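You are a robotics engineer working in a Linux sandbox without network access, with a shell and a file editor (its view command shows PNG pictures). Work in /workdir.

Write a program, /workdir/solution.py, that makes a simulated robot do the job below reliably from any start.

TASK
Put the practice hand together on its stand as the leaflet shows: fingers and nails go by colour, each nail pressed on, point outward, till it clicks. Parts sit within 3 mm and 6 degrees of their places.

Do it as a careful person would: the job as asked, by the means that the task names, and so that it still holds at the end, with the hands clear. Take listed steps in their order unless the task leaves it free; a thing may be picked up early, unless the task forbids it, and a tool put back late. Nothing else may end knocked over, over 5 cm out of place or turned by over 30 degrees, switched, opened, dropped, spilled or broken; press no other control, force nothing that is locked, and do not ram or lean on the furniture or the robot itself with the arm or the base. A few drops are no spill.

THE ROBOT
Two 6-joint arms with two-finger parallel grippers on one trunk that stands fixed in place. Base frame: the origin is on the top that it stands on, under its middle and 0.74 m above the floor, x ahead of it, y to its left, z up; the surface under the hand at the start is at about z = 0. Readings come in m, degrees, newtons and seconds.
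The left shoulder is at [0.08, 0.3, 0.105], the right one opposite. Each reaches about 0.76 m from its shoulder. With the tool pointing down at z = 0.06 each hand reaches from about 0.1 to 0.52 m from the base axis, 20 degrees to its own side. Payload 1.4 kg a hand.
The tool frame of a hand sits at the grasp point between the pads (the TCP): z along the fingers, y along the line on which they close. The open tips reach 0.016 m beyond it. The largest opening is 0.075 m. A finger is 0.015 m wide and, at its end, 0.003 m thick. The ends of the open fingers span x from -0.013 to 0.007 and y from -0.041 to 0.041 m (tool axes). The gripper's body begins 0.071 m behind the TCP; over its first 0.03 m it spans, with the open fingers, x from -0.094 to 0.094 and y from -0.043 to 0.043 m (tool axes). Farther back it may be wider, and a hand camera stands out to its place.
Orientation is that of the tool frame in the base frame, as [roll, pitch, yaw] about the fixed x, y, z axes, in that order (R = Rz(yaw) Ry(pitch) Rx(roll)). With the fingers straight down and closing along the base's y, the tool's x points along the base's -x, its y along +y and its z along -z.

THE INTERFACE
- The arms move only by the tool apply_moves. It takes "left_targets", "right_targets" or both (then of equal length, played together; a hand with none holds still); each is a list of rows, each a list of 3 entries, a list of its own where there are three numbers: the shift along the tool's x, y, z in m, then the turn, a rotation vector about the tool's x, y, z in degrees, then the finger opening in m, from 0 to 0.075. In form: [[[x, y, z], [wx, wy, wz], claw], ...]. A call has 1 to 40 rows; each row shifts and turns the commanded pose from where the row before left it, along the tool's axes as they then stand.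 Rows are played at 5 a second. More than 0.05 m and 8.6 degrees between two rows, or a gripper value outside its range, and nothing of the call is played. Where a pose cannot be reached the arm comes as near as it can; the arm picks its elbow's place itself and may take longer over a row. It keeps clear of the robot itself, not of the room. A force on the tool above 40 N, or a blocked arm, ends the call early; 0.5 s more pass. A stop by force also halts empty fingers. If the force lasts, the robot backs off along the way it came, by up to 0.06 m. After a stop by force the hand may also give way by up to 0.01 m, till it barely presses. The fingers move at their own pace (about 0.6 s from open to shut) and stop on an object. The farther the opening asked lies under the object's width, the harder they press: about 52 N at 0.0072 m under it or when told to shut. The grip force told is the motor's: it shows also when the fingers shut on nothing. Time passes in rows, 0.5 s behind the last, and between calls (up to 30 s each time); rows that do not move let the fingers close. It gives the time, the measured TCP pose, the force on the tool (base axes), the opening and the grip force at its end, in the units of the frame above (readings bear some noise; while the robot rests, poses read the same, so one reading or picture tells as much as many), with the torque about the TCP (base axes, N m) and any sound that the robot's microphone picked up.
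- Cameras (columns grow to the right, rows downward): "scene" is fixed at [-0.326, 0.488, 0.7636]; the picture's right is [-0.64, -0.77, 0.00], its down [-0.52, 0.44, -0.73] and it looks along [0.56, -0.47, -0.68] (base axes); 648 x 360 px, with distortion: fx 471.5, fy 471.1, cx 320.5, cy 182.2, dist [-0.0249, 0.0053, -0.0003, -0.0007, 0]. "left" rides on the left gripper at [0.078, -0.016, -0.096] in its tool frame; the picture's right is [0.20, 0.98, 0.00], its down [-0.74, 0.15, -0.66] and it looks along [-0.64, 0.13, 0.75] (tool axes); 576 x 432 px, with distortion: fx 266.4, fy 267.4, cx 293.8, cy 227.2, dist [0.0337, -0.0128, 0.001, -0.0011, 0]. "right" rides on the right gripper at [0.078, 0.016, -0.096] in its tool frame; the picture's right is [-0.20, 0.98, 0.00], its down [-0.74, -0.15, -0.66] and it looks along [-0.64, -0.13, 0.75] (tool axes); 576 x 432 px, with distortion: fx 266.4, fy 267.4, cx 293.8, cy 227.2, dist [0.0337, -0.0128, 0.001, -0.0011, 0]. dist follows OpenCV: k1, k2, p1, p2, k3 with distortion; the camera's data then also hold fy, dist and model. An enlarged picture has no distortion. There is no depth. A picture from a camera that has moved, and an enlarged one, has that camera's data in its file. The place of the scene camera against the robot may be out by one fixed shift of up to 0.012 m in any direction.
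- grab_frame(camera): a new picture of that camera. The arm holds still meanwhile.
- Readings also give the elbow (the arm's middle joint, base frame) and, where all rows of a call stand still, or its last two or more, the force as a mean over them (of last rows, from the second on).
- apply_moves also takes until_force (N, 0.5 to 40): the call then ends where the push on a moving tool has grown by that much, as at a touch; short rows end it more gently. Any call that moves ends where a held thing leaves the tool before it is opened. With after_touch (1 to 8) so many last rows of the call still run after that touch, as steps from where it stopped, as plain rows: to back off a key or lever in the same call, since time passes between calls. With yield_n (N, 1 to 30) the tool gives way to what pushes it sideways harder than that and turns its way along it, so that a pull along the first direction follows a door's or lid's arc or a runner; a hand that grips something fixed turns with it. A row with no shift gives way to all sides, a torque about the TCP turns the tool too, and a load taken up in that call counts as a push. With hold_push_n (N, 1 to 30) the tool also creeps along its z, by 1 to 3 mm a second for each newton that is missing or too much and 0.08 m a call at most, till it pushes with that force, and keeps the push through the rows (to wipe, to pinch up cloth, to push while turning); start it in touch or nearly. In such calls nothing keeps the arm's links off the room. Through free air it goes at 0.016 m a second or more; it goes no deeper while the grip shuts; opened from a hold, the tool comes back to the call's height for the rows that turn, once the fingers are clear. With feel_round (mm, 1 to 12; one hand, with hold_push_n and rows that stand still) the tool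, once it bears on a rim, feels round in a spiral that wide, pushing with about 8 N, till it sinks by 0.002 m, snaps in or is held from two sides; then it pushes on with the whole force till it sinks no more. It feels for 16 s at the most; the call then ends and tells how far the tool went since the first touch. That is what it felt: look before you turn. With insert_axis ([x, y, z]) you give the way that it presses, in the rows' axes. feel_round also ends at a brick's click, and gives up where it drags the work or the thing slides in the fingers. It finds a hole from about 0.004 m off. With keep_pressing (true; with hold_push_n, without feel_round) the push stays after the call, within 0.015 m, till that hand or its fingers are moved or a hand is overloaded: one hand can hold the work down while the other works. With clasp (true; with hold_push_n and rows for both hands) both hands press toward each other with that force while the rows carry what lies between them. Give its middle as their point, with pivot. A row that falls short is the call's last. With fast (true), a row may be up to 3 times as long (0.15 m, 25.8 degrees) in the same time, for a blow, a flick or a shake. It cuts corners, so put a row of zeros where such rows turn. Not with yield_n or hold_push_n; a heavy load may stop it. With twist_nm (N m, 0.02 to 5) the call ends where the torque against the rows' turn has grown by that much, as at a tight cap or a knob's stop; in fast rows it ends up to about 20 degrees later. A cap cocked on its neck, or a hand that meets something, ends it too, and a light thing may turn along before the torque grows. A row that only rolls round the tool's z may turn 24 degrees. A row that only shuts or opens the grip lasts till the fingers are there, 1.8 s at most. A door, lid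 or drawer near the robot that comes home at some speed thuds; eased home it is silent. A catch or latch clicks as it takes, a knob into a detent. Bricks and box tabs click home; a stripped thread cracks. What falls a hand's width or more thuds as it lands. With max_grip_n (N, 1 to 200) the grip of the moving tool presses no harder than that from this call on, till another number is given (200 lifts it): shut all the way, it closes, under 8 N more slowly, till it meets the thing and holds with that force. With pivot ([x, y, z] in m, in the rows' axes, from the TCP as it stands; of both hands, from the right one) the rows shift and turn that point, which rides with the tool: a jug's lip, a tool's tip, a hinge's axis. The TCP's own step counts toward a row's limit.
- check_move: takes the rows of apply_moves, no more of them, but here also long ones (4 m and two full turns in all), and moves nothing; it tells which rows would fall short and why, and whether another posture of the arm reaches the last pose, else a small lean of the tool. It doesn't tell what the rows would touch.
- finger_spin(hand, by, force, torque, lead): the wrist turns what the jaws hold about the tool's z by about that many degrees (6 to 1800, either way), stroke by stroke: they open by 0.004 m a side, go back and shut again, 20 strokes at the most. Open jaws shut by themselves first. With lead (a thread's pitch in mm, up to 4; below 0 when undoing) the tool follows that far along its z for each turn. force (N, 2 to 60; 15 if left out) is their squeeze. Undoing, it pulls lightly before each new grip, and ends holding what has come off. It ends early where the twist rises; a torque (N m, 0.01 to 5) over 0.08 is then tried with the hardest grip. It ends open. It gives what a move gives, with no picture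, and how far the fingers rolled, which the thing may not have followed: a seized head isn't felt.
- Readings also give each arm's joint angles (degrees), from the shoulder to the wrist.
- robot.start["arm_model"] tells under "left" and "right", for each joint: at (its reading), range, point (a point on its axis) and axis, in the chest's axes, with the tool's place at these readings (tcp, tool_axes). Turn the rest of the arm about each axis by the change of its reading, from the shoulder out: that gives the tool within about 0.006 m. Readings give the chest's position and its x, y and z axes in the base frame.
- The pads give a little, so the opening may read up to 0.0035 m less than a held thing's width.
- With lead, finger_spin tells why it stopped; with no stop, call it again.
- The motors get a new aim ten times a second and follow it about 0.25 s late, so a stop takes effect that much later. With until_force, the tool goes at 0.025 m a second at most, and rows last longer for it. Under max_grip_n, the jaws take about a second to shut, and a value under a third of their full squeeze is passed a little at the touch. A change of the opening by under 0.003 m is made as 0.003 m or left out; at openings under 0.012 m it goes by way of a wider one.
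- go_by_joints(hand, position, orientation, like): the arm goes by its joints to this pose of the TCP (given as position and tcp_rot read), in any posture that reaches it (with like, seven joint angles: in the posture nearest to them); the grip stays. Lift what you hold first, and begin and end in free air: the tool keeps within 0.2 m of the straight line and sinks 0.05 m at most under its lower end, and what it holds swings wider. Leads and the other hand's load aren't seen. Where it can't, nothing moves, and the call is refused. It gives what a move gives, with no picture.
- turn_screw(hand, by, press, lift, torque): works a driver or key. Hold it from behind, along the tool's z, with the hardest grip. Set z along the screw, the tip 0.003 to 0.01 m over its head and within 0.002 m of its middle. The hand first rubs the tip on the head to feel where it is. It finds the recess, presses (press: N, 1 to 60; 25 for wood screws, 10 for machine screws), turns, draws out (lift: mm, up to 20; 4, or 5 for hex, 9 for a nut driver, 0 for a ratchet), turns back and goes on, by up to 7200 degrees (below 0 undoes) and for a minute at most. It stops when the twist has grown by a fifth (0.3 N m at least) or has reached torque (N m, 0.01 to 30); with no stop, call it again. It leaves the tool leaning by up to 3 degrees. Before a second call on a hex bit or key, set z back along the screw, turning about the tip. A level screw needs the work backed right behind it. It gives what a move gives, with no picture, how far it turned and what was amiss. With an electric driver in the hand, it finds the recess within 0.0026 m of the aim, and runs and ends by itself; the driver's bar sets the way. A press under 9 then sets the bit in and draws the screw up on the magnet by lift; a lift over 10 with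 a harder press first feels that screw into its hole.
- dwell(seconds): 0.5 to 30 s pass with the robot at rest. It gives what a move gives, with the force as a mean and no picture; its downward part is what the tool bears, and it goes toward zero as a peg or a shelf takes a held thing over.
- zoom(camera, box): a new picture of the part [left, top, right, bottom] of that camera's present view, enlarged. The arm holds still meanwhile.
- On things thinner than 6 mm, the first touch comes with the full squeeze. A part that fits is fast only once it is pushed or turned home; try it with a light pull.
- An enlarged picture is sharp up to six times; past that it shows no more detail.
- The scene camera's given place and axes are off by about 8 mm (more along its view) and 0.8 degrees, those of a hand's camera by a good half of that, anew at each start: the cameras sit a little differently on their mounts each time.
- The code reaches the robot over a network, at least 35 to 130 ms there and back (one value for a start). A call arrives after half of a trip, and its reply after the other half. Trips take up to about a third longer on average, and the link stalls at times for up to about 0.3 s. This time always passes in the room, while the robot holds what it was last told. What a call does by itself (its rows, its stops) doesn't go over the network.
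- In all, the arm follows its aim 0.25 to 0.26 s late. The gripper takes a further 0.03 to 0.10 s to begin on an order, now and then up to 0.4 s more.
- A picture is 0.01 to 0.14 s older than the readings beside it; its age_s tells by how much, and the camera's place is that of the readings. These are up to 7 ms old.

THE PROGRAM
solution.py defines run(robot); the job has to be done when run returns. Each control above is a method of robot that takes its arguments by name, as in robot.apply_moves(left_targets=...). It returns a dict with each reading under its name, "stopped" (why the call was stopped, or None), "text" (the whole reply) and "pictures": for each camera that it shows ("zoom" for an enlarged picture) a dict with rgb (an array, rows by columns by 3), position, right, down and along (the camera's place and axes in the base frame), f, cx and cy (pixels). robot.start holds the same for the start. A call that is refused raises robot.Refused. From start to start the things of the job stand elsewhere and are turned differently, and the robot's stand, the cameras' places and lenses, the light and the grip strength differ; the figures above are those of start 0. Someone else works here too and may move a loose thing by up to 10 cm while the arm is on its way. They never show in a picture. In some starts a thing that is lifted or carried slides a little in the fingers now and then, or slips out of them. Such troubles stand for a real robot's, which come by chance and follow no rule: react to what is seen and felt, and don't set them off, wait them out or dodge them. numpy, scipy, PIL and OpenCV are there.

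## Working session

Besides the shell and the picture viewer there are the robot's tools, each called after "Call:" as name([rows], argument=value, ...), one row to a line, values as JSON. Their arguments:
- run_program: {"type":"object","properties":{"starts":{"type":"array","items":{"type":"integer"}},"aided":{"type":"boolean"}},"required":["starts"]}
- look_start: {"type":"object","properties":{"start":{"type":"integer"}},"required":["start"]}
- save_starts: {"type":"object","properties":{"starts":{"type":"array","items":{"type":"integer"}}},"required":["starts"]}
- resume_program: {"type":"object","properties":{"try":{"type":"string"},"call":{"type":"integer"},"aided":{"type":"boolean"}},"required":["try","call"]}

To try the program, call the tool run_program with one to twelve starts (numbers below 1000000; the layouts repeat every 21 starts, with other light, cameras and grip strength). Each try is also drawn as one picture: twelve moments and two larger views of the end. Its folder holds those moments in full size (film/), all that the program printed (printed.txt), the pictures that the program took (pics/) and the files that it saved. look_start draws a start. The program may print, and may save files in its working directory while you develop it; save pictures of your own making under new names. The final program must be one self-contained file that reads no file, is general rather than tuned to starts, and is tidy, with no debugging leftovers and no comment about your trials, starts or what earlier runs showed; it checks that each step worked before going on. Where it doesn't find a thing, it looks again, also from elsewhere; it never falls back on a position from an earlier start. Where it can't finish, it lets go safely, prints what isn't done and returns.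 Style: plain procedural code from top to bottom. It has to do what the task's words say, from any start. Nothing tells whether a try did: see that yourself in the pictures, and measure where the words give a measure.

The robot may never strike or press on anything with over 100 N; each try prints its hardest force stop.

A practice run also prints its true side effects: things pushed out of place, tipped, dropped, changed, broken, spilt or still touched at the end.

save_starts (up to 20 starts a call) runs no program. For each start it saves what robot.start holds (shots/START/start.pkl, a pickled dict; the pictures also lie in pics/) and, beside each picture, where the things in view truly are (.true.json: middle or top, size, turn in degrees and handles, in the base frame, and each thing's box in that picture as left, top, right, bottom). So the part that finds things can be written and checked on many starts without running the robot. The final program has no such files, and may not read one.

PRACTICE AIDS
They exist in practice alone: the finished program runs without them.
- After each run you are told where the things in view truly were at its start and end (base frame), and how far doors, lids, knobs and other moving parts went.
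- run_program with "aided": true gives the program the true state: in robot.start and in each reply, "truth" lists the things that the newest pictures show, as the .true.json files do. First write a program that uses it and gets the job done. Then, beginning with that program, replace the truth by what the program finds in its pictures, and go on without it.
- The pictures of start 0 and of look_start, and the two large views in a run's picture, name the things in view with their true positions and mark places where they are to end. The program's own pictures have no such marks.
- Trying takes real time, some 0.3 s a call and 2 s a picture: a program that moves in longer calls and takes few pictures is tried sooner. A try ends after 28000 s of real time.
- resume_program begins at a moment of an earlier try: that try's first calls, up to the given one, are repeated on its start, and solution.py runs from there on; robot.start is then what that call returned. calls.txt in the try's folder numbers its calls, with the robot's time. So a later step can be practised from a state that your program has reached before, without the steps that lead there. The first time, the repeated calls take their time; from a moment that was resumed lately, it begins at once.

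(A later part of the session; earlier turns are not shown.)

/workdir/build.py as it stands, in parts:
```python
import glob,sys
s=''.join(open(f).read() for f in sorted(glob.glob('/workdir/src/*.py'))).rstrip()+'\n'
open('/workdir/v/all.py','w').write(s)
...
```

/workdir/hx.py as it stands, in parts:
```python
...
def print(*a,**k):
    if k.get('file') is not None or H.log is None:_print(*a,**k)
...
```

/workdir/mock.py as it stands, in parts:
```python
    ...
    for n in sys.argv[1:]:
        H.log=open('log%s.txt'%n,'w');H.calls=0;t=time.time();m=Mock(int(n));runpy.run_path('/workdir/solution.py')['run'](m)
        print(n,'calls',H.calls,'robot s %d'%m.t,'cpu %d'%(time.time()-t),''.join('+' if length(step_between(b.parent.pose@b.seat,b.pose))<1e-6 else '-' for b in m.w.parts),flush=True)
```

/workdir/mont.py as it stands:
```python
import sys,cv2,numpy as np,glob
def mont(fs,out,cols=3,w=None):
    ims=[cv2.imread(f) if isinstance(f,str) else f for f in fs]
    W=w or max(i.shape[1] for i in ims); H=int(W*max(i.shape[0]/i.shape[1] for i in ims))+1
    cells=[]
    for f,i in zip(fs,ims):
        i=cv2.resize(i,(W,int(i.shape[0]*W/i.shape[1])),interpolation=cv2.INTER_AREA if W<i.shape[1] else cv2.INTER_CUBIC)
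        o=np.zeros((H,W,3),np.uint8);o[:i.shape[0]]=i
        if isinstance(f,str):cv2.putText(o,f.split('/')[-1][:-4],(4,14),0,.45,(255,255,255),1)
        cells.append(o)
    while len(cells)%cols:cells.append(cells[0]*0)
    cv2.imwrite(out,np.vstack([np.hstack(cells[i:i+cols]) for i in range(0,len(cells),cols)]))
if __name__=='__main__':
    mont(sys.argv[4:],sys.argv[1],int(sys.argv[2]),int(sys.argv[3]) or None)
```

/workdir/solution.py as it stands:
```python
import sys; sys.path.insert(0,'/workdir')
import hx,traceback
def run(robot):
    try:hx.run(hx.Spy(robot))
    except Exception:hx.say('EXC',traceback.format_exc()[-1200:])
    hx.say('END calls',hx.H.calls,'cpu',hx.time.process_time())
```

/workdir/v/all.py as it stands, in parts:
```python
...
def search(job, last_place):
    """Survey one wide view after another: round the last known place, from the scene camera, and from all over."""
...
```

```bash
cd /workdir; cat src/60_moving.py src/70_room.py src/90_job.py
```

```text
# ---------------------------------------------------------------- moving
# The joints are springs with dry friction: each comes to rest a little short of its aim. How much
# is learnt as the arm moves, and a push is made by leading the aims farther beyond the joints.

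def read_pose(reply, side):
    turn = Rotation.from_euler("xyz", reply[side + "_tcp_rot"], degrees=True)
    return frame(turn.as_matrix(), reply[side + "_position"])


def read_joints(arm, tool):
    """Joint angles from a read tool pose. The angles that are told settle what the pose leaves vague."""
    q, (swing, lean, _, elbow, wrist, neck, roll) = joints_for(arm.base, tool), arm.angles
    mirror = -np.sign(arm.foot[Y])
    told = np.array([mirror * swing, lean, elbow, wrist, mirror * (neck - 90), mirror * roll]) * DEG
    slopes = step_between(tool, links(arm.base, q + 1e-6 * np.eye(6))[-1]) / 1e-6 * DEG / spread(1, 1, 1, 0.4, 0.4, 0.4)
    return q + np.linalg.solve(slopes @ slopes.T + np.eye(6), told - q)


def note_reading(job, arm, reply, on_the_way=()):
    arm.angles, arm.opening = reply[arm.side + "_joint angles"], max(reply[arm.side + "_opening"], 0.0)
    reached = read_joints(arm, read_pose(reply, arm.side))
    note_joints(job, arm, np.array([q for q in on_the_way if abs(q[0] - reached[0]) > DEG] + [reached]))


def rows_for(arm, aims):
    """Rows that lead from the present aim through joint aims, split where they would be too long."""
    corners = np.vstack([arm.aim, aims])
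    tools = links(arm.base, corners)[-1]
    steps = step_between(tools[:-1], tools[1:])
    counts = np.maximum(length(steps[:, :3]) / 0.042, length(steps[:, 3:]) / (7.5 * DEG)).astype(int) + 1
    between = [np.linspace(start, end, count + 1)[1:] for start, end, count in zip(corners, aims, counts)]
    tools = links(arm.base, np.vstack([arm.aim] + between))[-1]
    steps = step_between(np.eye(4), inverse(tools[:-1]) @ tools[1:])
    return [[step[:3].tolist(), (step[3:] / DEG).tolist(), float(arm.grip)] for step in steps]


def listen(job, reply):
    """Note the time of a reply, and whether the part at hand was heard to click."""
    job.time = reply.get("t", job.time)
    job.part.clicked |= any(sound in str(reply.get("heard", "")) for sound in ("snap", "click"))
    return reply


def renew_aim(job, arm):
    """Rows are steps from the robot's aim, so give it an aim that is known, right where the arm is."""
    aim, arm.adrift = arm.q + USUAL_LEAD, False
    tool = links(arm.base, aim)[-1]
    try:
        reply = job.robot.go_by_joints(
            hand=arm.side, position=tool[:3, 3].tolist(), like=list(arm.angles),
            orientation=Rotation.from_matrix(tool[:3, :3]).as_euler("xyz", degrees=True).tolist())
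    except job.robot.Refused as refusal:
        say('REFUSED', refusal)
        return
    arm.aim, arm.lead = aim, USUAL_LEAD
    note_reading(job, arm, reply)
    say('renewed', arm.side, ((arm.aim - arm.q) / DEG).round(2).tolist())


def send(job, arm, aims, **options):
    """Play joint aims in one call, and see that it ran to its end with the load still in the jaws."""
    reply = listen(job, job.robot.apply_moves(**{arm.side + "_targets": rows_for(arm, aims)}, **options))
    stopped, fell_short = reply["stopped"], "out of reach" in reply["text"]
    note_reading(job, arm, reply, [] if stopped or fell_short else aims[:-1])
    arm.aim = arm.q if stopped else aims[-1]
    for each in job.arms:
        each.adrift |= bool(stopped)
    if fell_short and not stopped:
        renew_aim(job, arm)
    if arm.load is not None and ("left the tool" in str(stopped) or arm.opening < arm.width / 2 - 2 * MM):
        body = arm.load
        detach(job, arm, np.zeros(6))
        raise Setback(f"the {body.name} slipped out of the jaws")
    if stopped or fell_short:
        raise Setback(f"the {arm.side} arm stopped short")


def band_of(arm, q):
    """How far friction holds each joint from its aim. The shoulder's grows as the arm stretches out."""
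    reach = length((links(arm.base, q)[2][..., :3, 3] - arm.foot)[..., :2])
    return arm.band * np.maximum(reach[..., None] / 0.32, 0.5) ** np.array([0, 1, 0, 0, 0, 0])


def lead_of(arm, q):
    """How far the aims have to lead the joints, with the weight of the load."""
    if arm.load is None:
        return arm.lead
    return arm.lead + HANDLING[arm.load.kind].weight * point_slopes(arm, arm.load.pose[:3, 3], q)[Z] / STIFFNESS


def learn_friction(arm, turned, ways):
    """Fit the band in which friction holds each joint to where the joint has come to rest."""
    ways = np.where(ways != 0, ways, np.sign(turned) * (np.abs(turned) > 0.1 * DEG))
    lag, band = arm.aim - arm.q - lead_of(arm, arm.q), band_of(arm, arm.q)
    beyond = lag - np.where(ways != 0, ways * band, np.clip(lag, -band, band))
    gain = 0.6 if np.abs(turned).max() < 10 * DEG else 0.3
    arm.lead = np.clip(arm.lead + np.where(ways != 0, gain, 1) * np.clip(beyond, -0.6 * DEG, 0.6 * DEG), -2 * DEG, 2 * DEG)
    arm.band = np.clip(arm.band + 0.15 * ways * beyond * (gain > 0.5), 0.7 * FRICTION_BAND, 1.5 * FRICTION_BAND)


def follow(job, arm, path, free=True):
    """Move through read joint angles, a row for each."""
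    aims, ways, before, start = [], np.zeros(6), arm.q, arm.q
    for q in path:
        moving = np.abs(q - before) > 0.02 * DEG
        ways, before = np.where(moving, np.sign(q - before), ways), np.where(moving, q, before)
        aims.append(q + lead_of(arm, q) + ways * band_of(arm, q))
    for first in range(0, len(aims), 30):
        send(job, arm, aims[first:first + 30])
    if free:
        miss = step_between(*links(arm.base, np.array([path[-1], arm.q]))[-1])
        H.misses.append(np.r_[np.abs(arm.q - start).max(), miss, arm.lead, arm.band, start, path[-1], arm.aim, arm.q, H.t])
        if length(miss[:3]) > 0.02 or length(miss[3:]) > 4 * DEG:
            say('DESYNC', arm.side, mmdeg(miss), 'at', arm.q / DEG)
            renew_aim(job, arm)
            raise Setback(f"the {arm.side} arm was held up")
        learn_friction(arm, arm.q - start, ways)


def line_between(start, end, pace):
    """Poses along a straight line from after its start to its end, at most pace metres apart."""
    step = step_between(start, end)
    count = int(max(1, np.ceil(length(step[:3]) / pace), np.ceil(length(step[3:]) / (5 * DEG))))
    return nudged(start, np.linspace(0, 1, count + 1)[1:, None] * step)


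def path_through(arm, tools):
    path = readings_for(arm, np.array(tools))
    if joint_room(path).min() < -JOINT_RESERVE:
        raise Setback(f"the {arm.side} arm cannot reach")
    return path


def glide(job, arm, tool, pace=0.015, free=True):
    """Move the tool along a straight line."""
    follow(job, arm, path_through(arm, line_between(tool_pose(arm), tool, pace)), free)


def sweep(arm, start, end):
    """Joint angles on the way from start to end, eased at both ends and close enough together to be rows."""
    tools = links(arm.base, np.linspace(start, end, 21))[-1]
    steps = step_between(tools[:-1], tools[1:])
    count = int(20 * max(length(steps[:, :3]).max() / 0.03, length(steps[:, 3:]).max() / (6 * DEG))) + 1
    shares = np.r_[0.4, np.arange(1, count), count - 0.4, count] / count
    return start + shares[:, None] * (end - start)


def point_slopes(arm, spot, q=None):
    """How a spot of the tool moves with each joint (3 x 6), where the arm is or at joint angles q."""
    q = arm.q if q is None else q
    places = carry(links(arm.base, q + np.vstack([np.zeros(6), 1e-6 * np.eye(6)]))[-1], [spot])[:, 0]
    return (places[1:] - places[0]).T / 1e-6


def spot_at(arm, spot):
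    return carry(tool_pose(arm), [spot])[0]


def home_in(job, arm, spot, target, tolerance, drop=0.0):
    """Bring a spot of the tool to where the shoulder alone would lower it by drop onto a target.

    The wrist and the shoulder are moved first, since they take the finest steps.
    """
    lead = arm.lead
    for attempt in range(8):
        slopes = point_slopes(arm, spot)
        miss = target - spot_at(arm, spot) + drop * slopes[:, 1] / slopes[Z, 1]
        if attempt > 2 and length(miss) > 5 * MM:
            arm.lead = lead
            raise Setback(f"something is in the way of the {arm.side} hand")
        shares = (slopes * (0.005, 0.3, 0.005, 1, 1, 0)).T
        turns = shares @ np.linalg.solve(slopes @ shares, miss)
        shifts = np.abs(turns) * length(slopes.T) / tolerance / (1, 6 if drop else 1, 1, 1, 1, 1)
        if shifts.max() < 1:
            return
        follow(job, arm, [arm.q + np.clip(turns, -2 * DEG, 2 * DEG) * (shifts > 0.7)])


def sink(job, arm, depth):
    """Lower the tool by the shoulder alone, which leaves the wrist as it was set. What it meets stops it gently."""
    level, downward = spot_at(arm, TIP)[Z] - depth, -np.eye(6)[1] / point_slopes(arm, TIP)[Z, 1]
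    follow(job, arm, np.linspace(arm.q, arm.q + depth * downward, 5)[1:], free=False)
    for _ in range(2):
        short = spot_at(arm, TIP)[Z] - level
        if short > 0.7 * MM:
            send(job, arm, [arm.aim + min(short, 4 * MM) * downward] * 2)


def push(job, arm, tools, spot, force):
    """Lead the tool through poses while a spot of it pushes with a force in N, given in the base's axes."""
    send(job, arm, path_through(arm, tools) + arm.lead + force @ point_slopes(arm, spot) / STIFFNESS)


def press(job, arm, spot, forces):
    """Push straight down with growing forces until the part clicks, then ease off.

    It also ends where the spot skids aside by more than the wrist's give makes it seem to.
    """
    start = tool_pose(arm)

    def bear(force):
        push(job, arm, [raised(start, spot_at(arm, spot)[Z] - carry(start, [spot])[0, Z])] * 2, spot, -force * UP)
        return spot_at(arm, spot) - carry(start, [spot])[0]

    for force in forces:
        moved = bear(force)
        say(' force', force, moved * 1000)
        if moved[Z] < -0.02 or length(moved[:2]) > (3.5 + 0.3 * force) * MM or job.part.clicked:
            break
    bear(0.4 * force)
    bear(0)


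def set_opening(job, arm, opening, force=200):
    """Open or shut the jaws where they are, and wait for them."""
    arm.grip = opening
    send(job, arm, np.tile(arm.q + arm.lead, (2 if force > 60 else 7, 1)), max_grip_n=force)


# ---------------------------------------------------------------- room to move

MAP_CORNER = np.array([-0.3, -0.9])
MAP_SIZE = np.array([1.3, 1.7])
FINE, COARSE = 2 * MM, 10 * MM
TRAVEL_GAP = 0.018
UNKNOWN_HEIGHT = 0.27


def cells_of(points, cell):
    """The map cells under points, as a pair of index arrays."""
    index = ((points[..., :2] - MAP_CORNER) / cell).astype(np.int32)
    return tuple(np.clip(index[..., axis], 0, round(MAP_SIZE[axis] / cell) - 1) for axis in (X, Y))


def map_points(cell):
    """The middles of all map cells, on the table."""
    xs, ys = (MAP_CORNER[axis] + (np.arange(round(MAP_SIZE[axis] / cell)) + 0.5) * cell for axis in (X, Y))
    return np.stack(np.broadcast_arrays(xs[:, None], ys, 0.0), -1)


def disc(radius):
    """Squared distances from the middle, in cells, and which of them lie within a radius."""
    steps = np.arange(-int(radius), int(radius) + 1)
    squares = steps[:, None] ** 2 + steps ** 2
    return squares, (squares <= radius ** 2).astype(np.uint8)


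def height_map(job, ignored):
    """How high the known things stand over each fine cell."""
    points = map_points(FINE)
    heights = np.zeros(points.shape[:2], np.float32)
    for body in job.bodies:
        if body.shape is None or body.pose is None or body.hand or any(body is other for other in ignored):
            continue
        for faces, corners in zip(body.shape.solids, body.shape.parts):
            rows, columns = cells_of(carry(body.pose, corners), FINE)
            patch = np.s_[rows.min():rows.max() + 1, columns.min():columns.max() + 1]
            planes = faces @ inverse(body.pose)
            levels = -(points[patch] @ planes[:, :3].T + planes[:, 3]) / (planes[:, Z] + 1e-9)
            top, bottom = levels[..., planes[:, Z] > -1e-9].min(-1), levels[..., planes[:, Z] <= -1e-9].max(-1)
            heights[patch] = np.maximum(heights[patch], np.where(top >= bottom, top, 0))
    return heights


def survey_room(job, ignored=()):
    """Height maps that the jaws, the gripper's body and the middles of the links have to stay above.

    The wary ones keep more distance from tall things.
    """
    heights = np.maximum(height_map(job, ignored), np.where(job.known, 0, UNKNOWN_HEIGHT).astype(np.float32))
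    step = round(COARSE / FINE)
    squares, reach = disc(LINK_RADIUS / COARSE)
    bulge = np.sqrt(np.maximum(LINK_RADIUS ** 2 - squares * COARSE ** 2, 0))
    jaws = cv2.dilate(heights, disc(1)[1])
    room = Record(heights=heights, jaws=np.where(jaws > 0, jaws, -3 * MM), body=[], links=[])
    for level in (heights, np.maximum(heights, cv2.dilate(heights * (heights > 0.04), disc(0.02 / FINE)[1]))):
        room.body.append(cv2.dilate(level, disc(4)[1]) + 3 * MM)
        coarse = level.reshape(len(level) // step, step, -1, step).max((1, 3))
        room.links.append(grey_dilation(coarse, footprint=reach, structure=bulge))
    return room


def arm_balls(arm, q):
    """Middles of balls that cover an arm at read joint angles, and its tool's pose.

    Of the balls, the first three lie next to the shoulder and the last three cover the gripper.
    """
    shoulder, elbow, _, neck, tool = true_links(arm, q)
    balls = [carry(shoulder, [(0, 0, z) for z in np.linspace(0, UPPER_ARM, 7)]),
             carry(elbow, [(x, 0, FOREARM[1]) for x in np.linspace(0.03, FOREARM[0], 5)]),
             carry(neck, [(-0.03, 0, 0.03), (0, 0, 0.045), (0, 0, 0), (0.04, 0, 0)]),
             carry(tool, [(-0.06, 0, -0.08), (0.07, 0, -0.095), (-0.02, 0, -0.045)])]
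    return np.concatenate(balls, -2), tool


def clearance(room, arm, q, opening, cargo=None, wide=False):
    """How far an arm at read joint angles (n x 6) stays from things and itself: plainly, and warily (2 x n).

    Cargo is points in the tool frame. With wide, the jaws keep as far away as the gripper's body.
    """
    balls, tool = arm_balls(arm, q)
    jaws = jaw_points(opening) if cargo is None else np.vstack([jaw_points(opening), cargo])
    tests = [(balls[:, 3:-3], room.links, COARSE), (carry(tool, GRIPPER_POINTS), room.body, FINE),
             (carry(tool, jaws), room.body if wide else [room.jaws] * 2, FINE)]
    tests = [(points[..., Z], maps, cells_of(points, cell)) for points, maps, cell in tests]
    gaps = np.min([[(levels - heights[cells]).min(-1) for heights in maps] for levels, maps, cells in tests], 0)
    from_upper_arm = length(balls[:, -3:, None] - balls[:, None, :5]).min((1, 2)) - 1.8 * LINK_RADIUS
    from_other_shoulder = length((balls - arm.foot * (1, -1, 1))[..., :2]).min(-1) - 2.7 * LINK_RADIUS
    return np.minimum(gaps, np.minimum(from_upper_arm, from_other_shoulder))


def other_arm(job, arm):
    return next(each for each in job.arms if each is not arm)


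def travel_gaps(job, room, arm, q):
    """How far an arm at read joint angles (n x 6) stays from things and from the other arm (2 x n)."""
    other = other_arm(job, arm)
    apart = length(arm_balls(arm, q)[0][:, :, None] - arm_balls(other, other.q)[0]).min((1, 2)) - 2.6 * LINK_RADIUS
    cargo = None if arm.load is None else carry(arm.load.pose, arm.load.shape.points)
    return np.minimum(apart, clearance(room, arm, q, max(arm.opening, arm.grip), cargo, True))


def plan_travel(job, arm, goal):
    """Read joint angles to sweep through, so as to reach a goal without touching anything; or None."""
    room, ends = survey_room(job), np.array([arm.q, goal])
    end_tips, end_gaps = links(arm.base, ends)[-1][:, :3, 3], travel_gaps(job, room, arm, ends)

    def open_way(start, end):
        """The gap may shrink toward the two ends of the whole way, as far as it is small there."""
        q = np.linspace(start, end, int(np.abs(end - start).max() / (1.5 * DEG)) + 3)
        away = length(links(arm.base, q)[-1][:, None, :3, 3] - end_tips)
        needed = np.minimum((end_gaps[..., None, :] + 0.15 * away).min(-1) - 2 * MM, TRAVEL_GAP)
        needed[1] = np.where(((away < 0.08) & (end_gaps[1] < end_gaps[0])).any(-1), -1, needed[1])
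        return bool((travel_gaps(job, room, arm, q) > needed).all())

    if open_way(*ends):
        return [goal]
    count = 1000
    stops = arm.q + job.random.choice([0, 0, 0.25, 0.5, 0.75, 1, 1], (count, 1)) * (goal - arm.q)
    stops += job.random.uniform(0, 1, (count, 1)) ** 2 * (0, 1, 1, 1, 0, 0) * (PERCH - stops)
    stops += job.random.normal(0, 12 * DEG, (count, 6)) * job.random.uniform(0, 1.5, (count, 1))
    stops = stops[(joint_room(stops) > 0) & (travel_gaps(job, room, arm, stops)[0] > TRAVEL_GAP)]
    trees = [[[end]] for end in ends]
    for stop in stops[np.argsort(effort(stops - arm.q) + effort(stops - goal))[:400]]:
        joins = []
        for tree in trees:
            nearest = sorted(tree[1:], key=lambda way: effort(way[-1] - stop))[:2]
            joins.append(next((way for way in tree[:1] + nearest if open_way(way[-1], stop)), None))
            tree += [joins[-1] + [stop]] if joins[-1] else []
        if all(joins):
            return joins[0][1:] + [stop] + joins[1][::-1]
    return None


def effort(turns):
    return length(turns * (1, 1.5, 1, 0.6, 0.5, 0.3))


def pass_through(job, arm, stops):
    if arm.adrift:
        renew_aim(job, arm)
    follow(job, arm, np.vstack([sweep(arm, start, end) for start, end in zip([arm.q] + stops, stops)]))


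def travel(job, arm, goal):
    """Go to read joint angles through free air."""
    stops = plan_travel(job, arm, goal)
    if stops is None:
        raise Setback(f"the {arm.side} arm finds no free way")
    pass_through(job, arm, stops)


def parking(arm):
    """Drawn up and turned a little outward, away from the other arm's work."""
    return PERCH + (np.sign(arm.foot[Y]) * 25 * DEG, 0, 0, 0, 0, 0)


def park(job, arm):
    if arm.load is None and np.abs(arm.q - parking(arm)).max() > 3 * DEG:
        travel(job, arm, parking(arm))


def take_vantage(job, arm, points, distance, used=(), steepness=50 * DEG):
    """Go to where an arm's camera sees points from about a distance and from none of the used directions."""
    count, middle, room = 5000, points.mean(0), survey_room(job)
    turns, tilts, leans, across, up, away = job.random.uniform(
        (-np.pi, -1.2, -1.1, -0.4, -0.6, 0.8), (np.pi, 0.6, 1.1, 0.4, -0.25, 1.6), (count, 6)).T
    axes = spin(Z, turns) @ DOWN @ spin(Y, tilts) @ spin(X, leans)
    sights = unit(np.c_[across, up, np.ones(count)]) * (away * distance)[:, None]
    tools = shift(*(middle - carry(axes @ arm.camera.pose, sights[:, None])[:, 0]).T) @ axes
    q = readings_for(arm, tools)
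    usable = joint_room(q) > 0
    usable[usable] = travel_gaps(job, room, arm, q[usable])[1] > 0.03
    q, away, eyes = q[usable], away[usable], (tools[usable] @ arm.camera.pose)[:, :3, 3]
    directions = unit(eyes - middle)
    costs = 0.3 * effort(q - arm.q) + 2 * np.abs(away - 1) + 2 * np.abs(np.arcsin(directions[:, Z]) - steepness)
    costs += sum(3 * np.exp(-(length(directions - direction) / 0.6) ** 2) for direction in used)
    for k in np.argsort(costs)[:30]:
        stops = in_sight(job, eyes[k], middle + [(0, 0, 0.03)], [arm.jaws]).all() and plan_travel(job, arm, q[k])
        if stops:
            pass_through(job, arm, stops)
            return directions[k]
    return None

# ---------------------------------------------------------------- the job

def new_camera(job, name):
    picture = job.robot.start["pictures"][name]
    camera = new_body(job, name, "camera")
    camera.focal, camera.centre = picture["f"], np.array([picture["cx"], picture["cy"]])
    camera.size = np.array(picture["rgb"].shape[1::-1], float)
    camera.nominal, camera.gains, camera.brightness = picture_pose(picture), np.ones(3, np.float32), 0.55
    return camera


def add_arm(job, side, foot):
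    start = job.robot.start
    read, base = read_pose(start, side), shift(*foot, SHOULDER_HEIGHT)
    opening = float(np.clip(start[side + "_opening"], 0, WIDE_OPEN))
    q = joints_for(base, read)
    arm = Record(side=side, foot=np.r_[foot, 0], base=base, q=q, aim=q, lead=USUAL_LEAD, band=FRICTION_BAND, adrift=True,
                 play=np.zeros(6), errors=np.r_[np.zeros(12), USUAL_FOOTING], opening=opening, grip=opening,
                 slots=claim_slots(job, np.r_[BIAS_SPREAD, SLACK_SPREAD, FOOTING_SPREAD]), load=None, width=0.0, gape=opening, misses=0, tried=None, failures=[],
                 angles=start[side + "_joint angles"])
    job.arms.append(arm)
    arm.jaws = new_body(job, side + " jaws", "jaws")
    assume(job, arm.jaws, np.eye(4), np.zeros(6), arm)
    learn(job, job.trunk, arm.jaws, read, certainty(2.5, 2.5, 2.5, np.inf, np.inf, np.inf))
    arm.camera = new_camera(job, side)
    arm.camera.nominal = inverse(read) @ arm.camera.nominal
    assume(job, arm.camera, arm.camera.nominal, spread(5, 5, 5, 0.4, 0.4, 0.4), arm)


def new_job(robot):
    job = Record(robot=robot, covariance=np.zeros((0, 0)), bodies=[], arms=[], time=0.0, handled=0, ground=[],
                 random=np.random.default_rng(0))
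    job.trunk = new_body(job, "trunk", "trunk", trunk_shape())
    job.trunk.pose = np.eye(4)
    add_arm(job, "left", (0.06, 0.3))
    add_arm(job, "right", (0.06, -0.3))
    job.scene = new_camera(job, "scene")
    assume(job, job.scene, job.scene.nominal, spread(10, 10, 10, 0.7, 0.7, 0.7))
    job.leaflet = new_body(job, "leaflet", "leaflet", leaflet_shape())
    job.stand = new_body(job, "stand", "stand", stand_shape())
    job.holder = new_body(job, "tip holder", "holder", holder_shape())
    job.palm = new_body(job, "palm", "palm", palm_shape())
    job.fingers = [new_body(job, colour + " finger", "finger", finger_shape(colour), colour) for colour in COLOURS]
    job.nails = [new_body(job, colour + " nail", "nail", nail_shape(colour), colour) for colour in COLOURS]
    job.palm.parent, job.palm.seat = job.stand, seat_on_stand()
    for finger, nail in zip(job.fingers, job.nails):
        finger.parent, finger.seat = job.palm, seat_on_palm(finger.colour)
        nail.parent, nail.seat = finger, seat_on_finger(nail.colour)
    job.part, job.parts = job.palm, [job.palm] + job.fingers + job.nails
    job.things = [job.leaflet, job.stand, job.holder] + job.parts
    job.table = hull_map(np.array([arm.foot for arm in job.arms]), 0.03)
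    map_free_space(job)
    return job
```

```bash
cd /workdir; cat > release.py <<'EOF'
import glob,re,sys,subprocess
s=''.join(open(f).read() for f in sorted(glob.glob('/workdir/src/*.py'))).rstrip()+'\n'
s='\n'.join(l for l in s.split('\n') if not re.match(r'\s*(say\(|show\(|H\.|checkpoint\()',l))
s=s.replace('except job.robot.Refused as refusal:','except job.robot.Refused:')
assert not re.search(r'\b(say|show|tr|toff|euler|mmdeg|checkpoint)\(',s), re.findall(r'.*\b(?:say|show|tr|toff|euler|mmdeg|checkpoint)\(.*',s)
compile(s,'x','exec')
open('/workdir/solution.py','w').write(s)
print(len(s.split('\n')),'lines',len(s),'bytes')
EOF
python3 release.py; head -30 solution.py; python3 -m pyflakes solution.py 2>&1 | head; tail -5 runs/049_start478/log.txt | cut -c1-200; cat runs/049_start478/printed.txt | head -20
```

```text
2534 lines 125246 bytes
"""Put the practice hand together on its stand: palm, then fingers, then nails.

Poses are 4x4 matrices in metres. One Kalman filter holds the arms' joint errors, the
cameras' mounts and the poses of all things; every picture of a known shape refines it.
"""
from types import SimpleNamespace as Record

import cv2
import numpy as np
from scipy.interpolate import PchipInterpolator
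from scipy.linalg import block_diag
from scipy.ndimage import grey_dilation
from scipy.spatial import ConvexHull
from scipy.spatial.transform import Rotation

MM = 0.001
DEG = np.pi / 180
X, Y, Z = 0, 1, 2
UP = np.array([0.0, 0.0, 1.0])


class Setback(Exception):
    """A step did not go as planned. The job looks again and goes on from what it finds."""


# ---------------------------------------------------------------- geometry

def shift(x=0.0, y=0.0, z=0.0):
    x, y, z = np.broadcast_arrays(x, y, z)
    pose = np.tile(np.eye(4), x.shape + (1, 1))
python3.13: No module named pyflakes
[133] glimpse yellow nail 0.94 True 1.00 72 [193.6 -96.6   5.8  28.  -23.6   0.5]
[133] glimpse blue nail 0.97 True 1.00 72 [ 240.6 -127.1    5.9  -19.5  -24.1    0.4]
[133] survey 19 left -- 5 4 5 2 3 3 3 2 8 8 6 8 2
[139] survey 20 left -- 5 4 5 2 3 3 3 2 8 8 6 8 3
[146] END calls 114 cpu 25.539223541
```

```bash
cd /workdir; cat src/75_finding.py
```

```text
# ---------------------------------------------------------------- finding things

NAIL_AT_REST = shift(z=5.9 * MM) @ spin(X, -24 * DEG)
NAIL_AREA = 350 * MM ** 2
VIEW_NOISE = np.diag(spread(0.7, 0.7, 0.7, 0.4, 0.4, 0.4) ** 2)


def rests_of(body):
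    """The ways in which a thing can lie on a level top, the usual one first."""
    rolls = {"nail": ((42, 5), (170, 6.2)), "finger": ((85, 8.6), (145, 14.5))}.get(body.kind, ())
    rolled = [shift(z=height * MM) @ spin(Y, side * roll * DEG) for roll, height in rolls for side in (-1, 1)]
    return [NAIL_AT_REST, shift(z=TAB_DEPTH * MM)] + rolled if body.kind == "nail" else [np.eye(4)] + rolled


def floors_under(job, point):
    """The heights of the level tops that a part round a point may lie on."""
    floors = [0.0]
    for body, height in ((job.stand, PLATE_TOP), (job.holder, HOLDER_TOP)):
        if body.pose is not None:
            outside = (np.abs(carry(inverse(body.pose), [point])[0]) - body.shape.corners.max(0))[:2].max()
            floors = floors * bool(outside > -0.015) + [height * MM] * bool(outside < 0.015)
    return floors


def resting_poses(job, body, point, turn):
    """The poses in which a thing can lie over a point with its y axis turned by an angle."""
    floors = floors_under(job, point) if body.parent else [0.0]
    rests = [raised(rest, floor) for floor in floors for rest in rests_of(body)]
    if body.kind == "nail" and HOLDER_TOP * MM in floors:
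        rests.append(shift(z=POST_TOP * MM))
    return shift(*point[:2]) @ spin(Z, turn) @ np.array(rests)


def settle(job, body):
    """Take in that a thing which was seen in its seat, or lying as usual on a top, is borne by it."""
    if body.seated:
        learn(job, body.parent, body, body.seat, HANDLING[body.kind].fit)
        return
    rests = resting_poses(job, body, body.pose[:3, 3], heading(body.pose))
    misses = length((step_between(body.pose, rests) / spread(1, 1, 4, *[13 if body.kind == "nail" else 4] * 2, 1))[:, 2:5])
    rest = rests[misses.argmin()]
    if misses.min() < 1:
        tilt = 5 if body.kind == "nail" or rest[Z, Z] < 0.9 else 0.2
        learn(job, job.trunk, body, rest, certainty(np.inf, np.inf, 0.2 + tilt / 10, tilt, tilt, np.inf))


def guesses_at(job, view, body, pose):
    """The ways in which a thing can lie so as to show where it was spotted."""
    turns = heading(pose) + np.pi * np.arange(2 if body.kind in ("stand", "holder", "nail") else 1)
    if body is job.stand and job.palm.seated:
        turns = turns[np.cos(turns - heading(body.pose)) > 0]
    poses = np.vstack([resting_poses(job, body, pose[:3, 3], turn) for turn in turns])
    middle, *others = carry(np.vstack([[pose], poses]), body.shape.probes[0].points).mean(1)
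    sight = middle - view.pose[:3, 3]
    poses[:, :3, 3] += middle - others + np.outer((others - middle)[:, Z] / min(sight[Z], -0.03), sight)
    return list(poses)


def fit_views(job, views, body, pose, spreads):
    """Fit a guess at a body's pose to one view after another. Its score is the mean quality of the fits."""
    covariance, score, fit = np.diag(spreads ** 2), 0.0, None
    for view in views:
        axes = block_diag(*[view.pose[:3, :3]] * 2)
        fit = fit_outline(job, view, body, inverse(view.pose) @ pose, axes.T @ covariance @ axes + VIEW_NOISE)
        if fit:
            information = tempered(fit)
            information = axes @ np.linalg.solve(np.eye(6) + information @ VIEW_NOISE, information) @ axes.T
            gain = covariance @ np.linalg.solve(np.eye(6) + information @ covariance, information)
            pose = nudged(pose, gain @ step_between(pose, view.pose @ fit.seen))
            covariance = covariance - gain @ covariance
            score += (fit.quality - 0.005 * fit.surprise ** 2) / len(views)
    sound = bool(fit) and fit.match > 0.55 and fit.count > 0.2 * sum(part.count for part in body.shape.marks)
    return Record(pose=pose, score=score, fit=fit, sound=sound)


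def best_of(guesses):
    """The best guess, with its lead over those that are turned much otherwise."""
    best = max(guesses, key=lambda guess: guess.score)
    rivals = [guess.score for guess in guesses if length(step_between(best.pose, guess.pose)[3:]) > 25 * DEG]
    best.lead = best.score - max(rivals, default=0)
    return best


def evidence_in(job, view, body, middle):
    """A smaller copy of a view that tells for each pixel what it counts for a nail's shell, or its tab, to lie there."""
    small = Record(pose=view.pose, focal=view.focal / 3, centre=(view.centre - 1) / 3, size=view.size // 3)
    colour, table = (cv2.resize(view.signs[sort], small.size.tolist(), interpolation=cv2.INTER_AREA)
                     for sort in (body.colour, "table"))
    eye, rays = view.pose[:3, 3], rays_of(small, np.moveaxis(np.indices(small.size), 0, -1).swapaxes(0, 1))
    shows = in_sight(job, eye, eye + length(middle - eye) * rays.reshape(-1, 3), [body] + [arm.jaws for arm in job.arms])
    share = (shows.reshape(colour.shape) | (colour > 0)) * (length(middle - eye) / small.focal) ** 2 / NAIL_AREA
    small.worths = np.array([np.maximum(colour, 0.5 * colour), -0.7 * (colour + np.maximum(table, 0))]) * share
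    return small


def coverage(evidence, body, poses):
    """How well a nail's shell and tab, drawn at each of some poses, cover what the views show of them."""
    scores = np.zeros(len(poses))
    for small in evidence:
        before_camera = inverse(small.pose) @ poses
        outlines = [(16 * project(small, carry(before_camera, part))).astype(np.int32) for part in body.shape.parts]
        for k, pose in enumerate(before_camera):
            canvas = np.full(small.worths.shape[1:], 2, np.uint8)
            for part in (0, 1) if pose[:3, Z] @ pose[:3, 3] > 0 else (1, 0):
                cv2.fillConvexPoly(canvas, cv2.convexHull(outlines[part][k]), part, cv2.LINE_8, 4)
            scores[k] += small.worths[0][canvas == 0].sum() + small.worths[1][canvas == 1].sum()
    return scores / len(evidence)


def ray_to_nail(view, body):
    """The direction in which a view shows the middle of a nail's patch of colour."""
    pixels = np.argwhere(view.signs[body.colour] > 0.5)[:, ::-1]
    sight = view.spotted[:3, 3] - view.pose[:3, 3]
    pixels = pixels[length(np.cross(rays_of(view, pixels), sight)) < 0.022]
    return rays_of(view, np.array(cv2.minAreaRect(pixels.astype(np.float32))[0]))


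def fit_nail(job, views, body):
    """A nail may lie anyhow, so try it in all attitudes where the views' lines of sight to it cross."""
    across = np.array([np.eye(3) - np.outer(ray, ray) for ray in (ray_to_nail(view, body) for view in views)])
    middle = np.linalg.lstsq(np.vstack(across), np.hstack([each @ view.pose[:3, 3] for each, view in zip(across, views)]), None)[0]
    evidence = [evidence_in(job, view, body, middle) for view in views]
    turns, pitches, rolls = combinations(np.arange(0, 360, 30), (-24, 0, 24), np.arange(0, 360, 45))
    poses = shift(*middle) @ spin(Z, turns * DEG) @ spin(X, pitches * DEG) @ spin(Y, rolls * DEG) @ shift(z=-3 * MM)
    poses = poses[np.argsort(-coverage(evidence, body, poses))[:24]]
    for share in np.geomspace(1, 0.3, 6):
        steps = job.random.normal(0, share, (len(poses), 8, 6)) * spread(1.5, 1.5, 1.5, 8, 8, 6) * (np.arange(8) > 0)[:, None]
        trials = nudged(poses[:, None], steps)
        scores = coverage(evidence, body, trials.reshape(-1, 4, 4)).reshape(len(poses), -1)
        poses = trials[np.arange(len(poses)), scores.argmax(1)]
    guesses, spreads = [], spread(2, 2, 2, 9, 9, 8)
    for pose in poses[np.argsort(-scores.max(1))[:8]]:
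        guess = fit_views(job, views, body, fit_views(job, views, body, pose, spreads).pose, spreads)
        guess.score += 2 * coverage(evidence, body, guess.pose[None])[0]
        guesses.append(guess)
    return best_of(guesses)


def adopt(job, view, body, guess, spreads):
    """Take a fitted guess for a thing's pose. What sits on the thing is taken to have gone along with it."""
    assume(job, body, guess.pose, spreads)
    if body.parent is None:
        body.pose = resting_poses(job, body, guess.pose[:3, 3], heading(guess.pose))[0]
    learn(job, view.camera, body, guess.fit.seen, tempered(guess.fit))
    view.pose = place_of(view.camera)
    for part in family_of(job, body)[1:]:
        if length(offset_of(part)[:3]) > 4 * MM:
            rebase(job, part, lambda changes: place_of(part.parent, changes) @ part.seat, spread(1, 1, 0.3, 1, 1, 3))
            part.seen = False


def glimpse(job, view, signs, body):
    """Look all over a wide view for a thing, and note where it lies if it shows better than it did before."""
    pose, score = spot(job, view, signs, body)
    if score > max(0.7 if body.kind == "nail" else 0.3, body.likeness - 0.1):
        spreads = spread(3, 3, 0.5, 1, 1, 4) * (1 + 5 * radius_of(body))
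        guess = best_of([fit_views(job, [view], body, start, spreads) for start in guesses_at(job, view, body, pose) if start[Z, Z] > 0.9])
        say('glimpse', body.name, '%.2f' % score, guess.sound, guess.fit and '%.2f %d' % (guess.fit.match, guess.fit.count), euler(guess.pose))
        if guess.sound or guess.fit and (body.kind == "nail" or body.parent and score > 0.6):
            adopt(job, view, body, guess, spread(50, 50, 3, 3, 3, 10) if body.parent else spread(50, 50, 0.3, 0.3, 0.3, 10))
            body.likeness = score
            if guess.sound and body.kind != "nail":
                map_free_space(job, body)
    if score > 0.4:
        rub_out(view, signs, body, pose)


def survey(job, view):
    """Learn from the things that a wide view shows where they were expected, and look all over it for the others."""
    signs = signs_in(job, view)
    map_table(job, view, signs)
    for body in job.things:
        if body.hand:
            continue
        sure = body.seen or body.likeness and body.kind != "nail"
        if not (sure and observe(job, view, body)):
            if body.pose is not None and likeness(view, signs, body.shape.probes[:1], body.pose) < -0.5:
                body.seen, body.likeness = False, 0.0
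            if not body.seen and (not body.seated or body is job.palm):
                glimpse(job, view, signs, body)
        if body.pose is not None:
            rub_out(view, signs, body, body.pose)


def go_to_look(job, points, distance, used, steepness):
    """Bring the better placed hand's camera to look at points from a new side. A hand with a load is preferred."""
    def cost(arm):
        away = length(points.mean(0) - arm.foot)
        return abs(away - 0.35) + 0.2 * tool_pose(arm)[Z, 3] - (arm.load is not None)

    for farther in (1, 1.8):
        for arm in sorted(job.arms, key=cost):
            park(job, other_arm(job, arm))
            direction = take_vantage(job, arm, points, farther * distance, used, steepness)
            if direction is not None:
                used.append(direction)
                return arm.camera
    raise Setback("neither hand can look there")


def sight_of(job, camera, body, pose, margin):
    """An enlarged view of where a thing is thought to be, with its signs and with where the thing was spotted in it."""
    view = view_of(job, camera, carry(pose, body.shape.corners), margin)
    view.signs = signs_in(job, view)
    for other in job.things:
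        if other is not body and other.pose is not None:
            rub_out(view, view.signs, other, place_of(other))
    view.spotted, score = spot(job, view, view.signs, body, 6 * (body.kind == "palm"))
    view.shows = score > 0.4
    return view


def pins_show(view, pose):
    """Whether the heads of both pins show where a pose of the stand has them. Only they tell which way it faces."""
    rings = np.array([[ring(PIN_MIDDLE[X], PIN_MIDDLE[Y] + at, PIN_TOP, radius) for at in HOLES] for radius in (1.5, 9)])
    pixels = pixels_of(view, carry(pose, rings * MM))
    heads, around = np.median(sample(view.image, pixels).mean(-1), -1)
    return within(view, pixels).all() and (heads > 1.15 * around).all()


def examine(job, body):
    """Go near where a thing is thought to be, and look at it from new sides until it is clear how it lies."""
    is_nail, pose, used, views, poses = body.kind == "nail", body.pose, [], [], [body.pose]
    if body.parent and body.parent.pose is not None and length(offset_of(body)[:3]) < 0.03:
        poses.append(seat_of(body))
    for left in (3, 2, 1, 0):
        camera = go_to_look(job, carry(pose, body.shape.corners), 0.17 + radius_of(body), used, (45 if is_nail else 55) * DEG)
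        doubt = 0 if views else doubt_of(job, camera, body)
        view = sight_of(job, camera, body, pose, 0.02 + 2 * doubt)
        if view.shows and doubt > radius_of(body) / 3:
            view = sight_of(job, camera, body, view.spotted, 0.02)
        if not view.shows and (is_nail or not body.seated):
            if left < 3 and not views:
                return False
            continue
        views.append(view)
        if is_nail and len(views) == 1:
            pose = view.spotted
            continue
        if is_nail:
            guess = fit_nail(job, views, body)
            clear = guess.sound and guess.score > 1.1 and guess.lead > 0.06 * left
        else:
            poses += guesses_at(job, view, body, view.spotted) + [view.spotted] if view.shows else []
            spreads = spread(2, 2, 2, 7, 7, 6) if body.parent else spread(2, 2, 0.2, 0.5, 0.5, 3)
            guesses = [fit_views(job, views[-2:], body, start, spreads) for start in poses[:2] + poses[:1:-1][:12]]
            told = [each for each in guesses if body is not job.stand or job.palm.seated or pins_show(view, each.pose)]
            guess = best_of(told or guesses)
            clear = guess.sound and (len(views) > 1 or guess.fit.match > 0.75) and (bool(told) or left == 0)
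        say('examine', body.name, clear, '%.2f lead %.2f' % (guess.score, guess.lead), euler(guess.pose), tr(body))
        show(job, view, body, guess)
        pose = guess.pose
        if clear:
            adopt(job, view, body, guess, spread(4, 4, 3, 3, 3, 4) if body.parent else spread(10, 10, 0.3, 0.3, 0.3, 5))
            body.seen, body.likeness, body.seated = True, 1.0, in_seat(body)
            look_round(job, camera, body)
            settle(job, body)
            map_free_space(job, body)
            return True
    return False


def look_round(job, camera, body):
    """Look also at the things that lie close enough to a loose part to be in the jaws' way."""
    for other in job.things if body.parent and not body.seated else ():
        if other is not body and other.pose is not None and not other.hand:
            if gap_to_solids(other.shape.solids, carry(inverse(other.pose), corners_of(body))).min() < 0.02:
                look_at(job, camera, other)


def search(job, last_place):
    """Survey one wide view after another: round the last known place, from the scene camera, and from all over."""
    places, used = map_points(0.05).reshape(-1, 3), []
    reach = np.min([length(places - arm.foot) for arm in job.arms], 0)
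    places = places[(reach < 0.65) & (reach > 0.12) & (places[:, X] > 0.05)]
    promise = np.exp(-length(places - (places.mean(0) if last_place is None else last_place)) / 0.25)
    for turn in range(10):
        if turn % 5 == (last_place is not None):
            for arm in job.arms:
                park(job, arm)
            survey(job, wide_view(job, job.scene, 3))
        else:
            target = places[(promise * (job.table[cells_of(places, FINE)] + 0.1)).argmax()]
            promise *= 1 - 0.9 * np.exp(-(length(places - target) / 0.2) ** 2)
            try:
                camera = go_to_look(job, target[None], 0.33 if job.known[cells_of(target, FINE)] else 0.5, used, 65 * DEG)
            except Setback:
                continue
            survey(job, wide_view(job, camera, 2))
        yield


def find(job, body):
    """See a thing from near, searching for it if it is not where it was."""
    if body.likeness and examine(job, body):
        return
    if body.seated:
        body.parent.seen = False
        find(job, body.parent)
        if examine(job, body):
            return
    body.likeness, body.seated = 0.0, False
    for _ in search(job, None if body.pose is None else body.pose[:3, 3]):
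        if body.likeness and examine(job, body):
            return
        body.likeness = 0.0
    raise Setback(f"the {body.name} is nowhere to be seen")
```

Call:
run_program(starts=[504], aided=false)

```text
start 504: the program ran to its end; ended at 2788 s after 2456 calls; force stops 0; side effects: none; picture: runs/050_start504/film.png
truly, at the start (base frame, m): hand stand middle [0.361, 0.152, 0.015], turned -92.0 degrees; practice palm middle [0.232, 0.361, 0.011], turned -76.0 degrees; red ball thumb middle [0.146, 0.213, 0.008], turned 160.0 degrees; yellow ball finger middle [0.155, -0.029, 0.008], turned -75.0 degrees; green ball finger middle [0.227, -0.212, 0.008], turned -52.0 degrees; blue ball finger middle [0.256, 0.008, 0.008], turned 85.0 degrees; purple ball finger middle [0.096, -0.099, 0.008], turned 86.0 degrees; red almond nail middle [0.276, -0.124, 0.006], turned -138.0 degrees; yellow almond nail middle [0.446, -0.213, 0.006], turned 86.0 degrees; green almond nail middle [0.448, -0.027, 0.006], turned -69.0 degrees; blue almond nail middle [0.491, -0.132, 0.006], turned -138.0 degrees; purple almond nail middle [0.398, -0.103, 0.006], turned 114.0 degrees; tip holder middle [0.347, -0.105, 0.01], turned 90.0 degrees; leaflet middle [0.628, 0.22, 0.133], turned -86.0 degrees; tall glass middle [0.69, -0.399, 0.075], turned -90.0 degrees
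truly, at the end (base frame, m): hand stand middle [0.361, 0.152, 0.015], turned -92.0 degrees; practice palm middle [0.318, 0.153, 0.031], turned -93.0 degrees; red ball thumb middle [0.319, 0.295, 0.008], turned -33.0 degrees; yellow ball finger middle [0.421, 0.188, 0.02], turned -72.0 degrees; green ball finger middle [0.401, 0.267, 0.017], turned -63.0 degrees; blue ball finger middle [0.402, 0.226, 0.02], turned -93.0 degrees; purple ball finger middle [0.36, 0.353, 0.008], turned -151.0 degrees; red almond nail middle [0.332, 0.316, 0.01], turned -32.0 degrees; yellow almond nail middle [0.454, 0.198, 0.022], turned -73.0 degrees; green almond nail middle [0.436, 0.283, 0.013], turned -63.0 degrees; blue almond nail middle [0.437, 0.225, 0.022], turned -93.0 degrees; purple almond nail middle [0.373, 0.329, 0.01], turned -151.0 degrees
Setback: the yellow nail is not where it was.
Setback: the palm is not where it was.
Setback: the blue finger slipped out of the jaws.
Setback: the purple finger did not go in.
Setback: the purple finger did not go in.
Setback: the purple finger did not go in.
Setback: the purple finger did not go in.
Setback: something is in the way of the right hand.
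Not in place: palm, red finger, yellow finger, green finger, blue finger, purple finger, red nail, yellow nail, green nail, blue nail, purple nail.
```

```bash
cd /workdir; grep -a "survey\|leaflet" runs/049_start478/log.txt | cut -c1-150; ls runs/049_start478/ | head -40
```

```text
[21] glimpse leaflet 0.34 False 0.19 24 [ 235.8 -438.3    0.1  -54.3    5.9   -0.1]
[21] survey 7 scene -- 20 18 24 16 20 17 19 18 -- -- -- -- 18
[29] survey 8 left -- 3 2 8 3 2 3 2 3 216 2 458 -- 3
[40] survey 9 right -- 9 2 9 3 6 4 6 4 3 5 470 3 4
[48] survey 10 scene -- 9 4 14 4 5 5 6 5 3 6 471 3 4
[56] survey 11 left -- 7 3 13 5 4 5 5 5 6 5 467 5 5
[64] survey 12 left -- 6 2 12 3 4 4 4 3 5 4 5 4 3
[75] survey 13 left -- 6 2 12 3 4 4 4 3 5 4 5 4 3
[82] survey 14 scene -- 6 3 11 3 4 4 4 3 5 4 4 4 3
[90] survey 15 left -- 6 5 7 3 3 3 4 3 5 4 4 4 3
[103] survey 16 right -- 5 5 6 3 3 3 4 3 4 3 4 3 3
[116] survey 17 right -- 4 4 5 2 2 2 3 2 3 2 5 3 2
[125] survey 18 scene -- 4 3 5 2 2 2 3 2 3 2 5 2 2
[133] glimpse leaflet 0.34 False 0.10 6 [ -55.8 -193.1    0.1 -148.     1.7    1.2]
[133] survey 19 left -- 5 4 5 2 3 3 3 2 8 8 6 8 2
[139] survey 20 left -- 5 4 5 2 3 3 3 2 8 8 6 8 3
calls.txt
f001.jpg
f002.jpg
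f003.jpg
f004.jpg
f005.jpg
f006.jpg
f007.jpg
f008.jpg
f009.jpg
f010.jpg
f011.jpg
f012.jpg
f013.jpg
f014.jpg
f015.jpg
f016.jpg
f017.jpg
f018.jpg
f019.jpg
f020.jpg
film
film.png
log.txt
pics
printed.txt
solution.py
```

View /workdir/runs/050_start504/film.png

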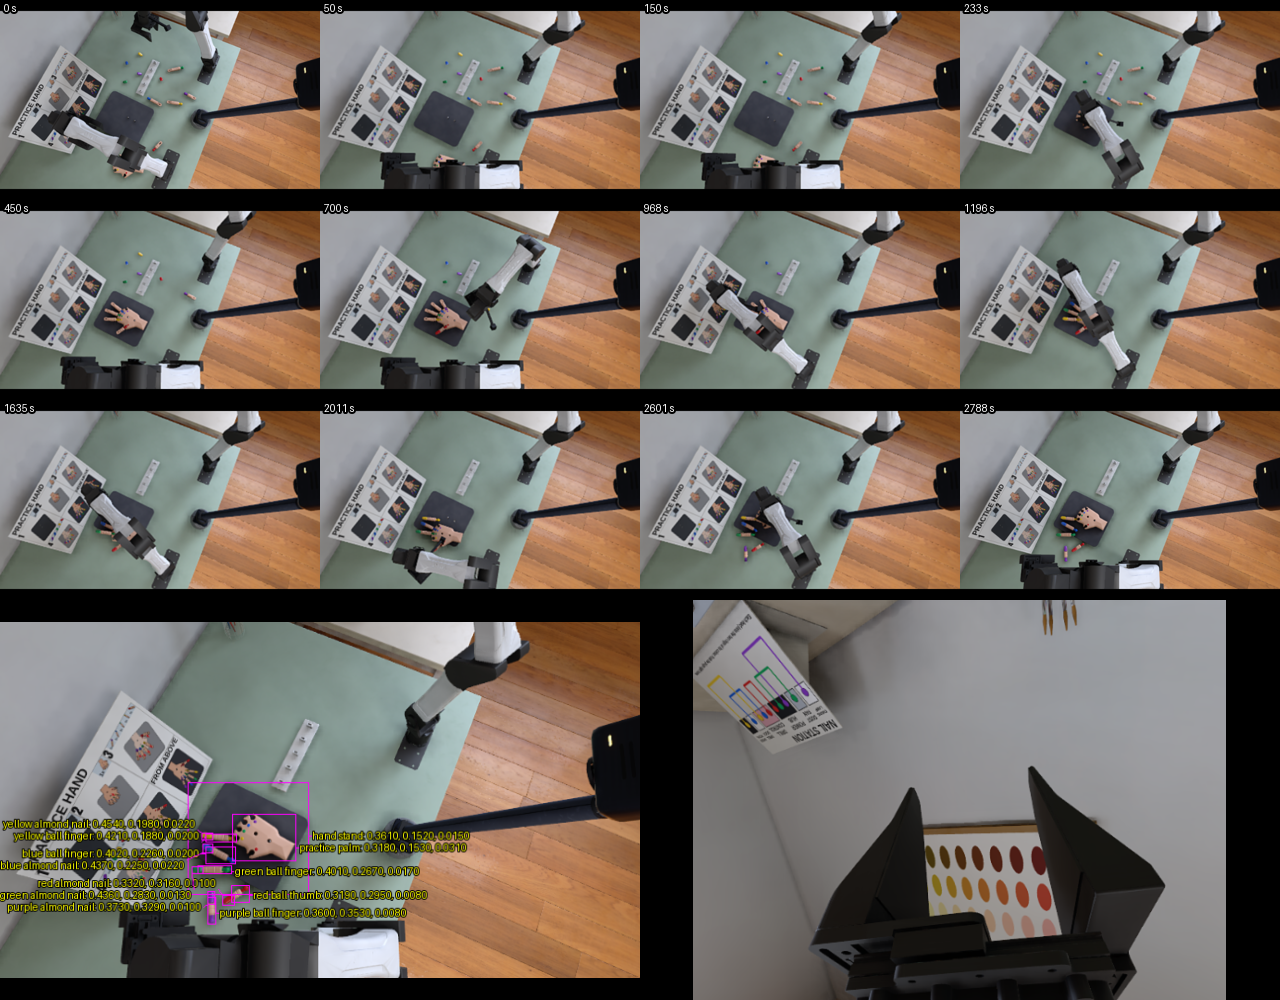

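```bash
cd /workdir; ls runs/050_start504 runs/050_start504/pics | head -30; ls runs/050_start504/pics | wc -l; head -5 runs/050_start504/calls.txt; stat -c '%y %n' runs/050_start504/solution.py runs/050_start504/film.png
```

```text
runs/050_start504:
calls.txt
film
film.png
pics
printed.txt
solution.py

runs/050_start504/pics:
000_left.json
000_left.png
000_right.json
000_right.png
000_scene.json
000_scene.png
005_zoom.json
005_zoom.png
007_zoom.json
007_zoom.png
009_zoom.json
009_zoom.png
015_zoom.json
015_zoom.png
018_zoom.json
018_zoom.png
020_zoom.json
020_zoom.png
023_zoom.json
023_zoom.png
024_zoom.json
1176
1 1.4 s go_by_joints
2 4.0 s apply_moves
3 5.0 s apply_moves
4 5.2 s zoom
5 6.2 s apply_moves
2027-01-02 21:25:05.964444873 +0000 runs/050_start504/solution.py
1970-01-01 00:00:00.000000000 +0000 runs/050_start504/film.png
```

```bash
cd /workdir; python3 - <<'EOF'
import glob,re
t={}
for l in open('runs/050_start504/calls.txt'):
    p=l.split(); t[int(p[0])]=float(p[1])
fs=sorted(glob.glob('runs/050_start504/pics/*_zoom.png'),key=lambda f:int(f.split('/')[-1].split('_')[0]))
sel=[f for f in fs if 1250<t.get(int(f.split('/')[-1].split('_')[0]),0)<1750]
print(len(sel)); print(' '.join('%s:%d'%(f.split('/')[-1].split('_')[0],t[int(f.split('/')[-1].split('_')[0])]) for f in sel[::3]))
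open('v/sel.txt','w').write(' '.join(sel[::3]))
EOF
python3 mont.py v/a.png 8 200 $(cat v/sel.txt)
```

```text
139
880:1252 905:1277 908:1283 912:1288 915:1291 920:1296 923:1299 928:1303 946:1323 955:1333 960:1337 963:1342 967:1346 980:1355 995:1370 1012:1386 1020:1392 1029:1402 1051:1421 1059:1426 1070:1436 1094:1456 1105:1467 1117:1490 1141:1514 1167:1543 1176:1553 1181:1558 1184:1559 1189:1565 1201:1583 1204:1587 1209:1592 1218:1600 1227:1606 1244:1622 1247:1625 1250:1627 1256:1631 1261:1635 1272:1646 1285:1655 1299:1668 1314:1682 1338:1701 1356:1723 1370:1741
```

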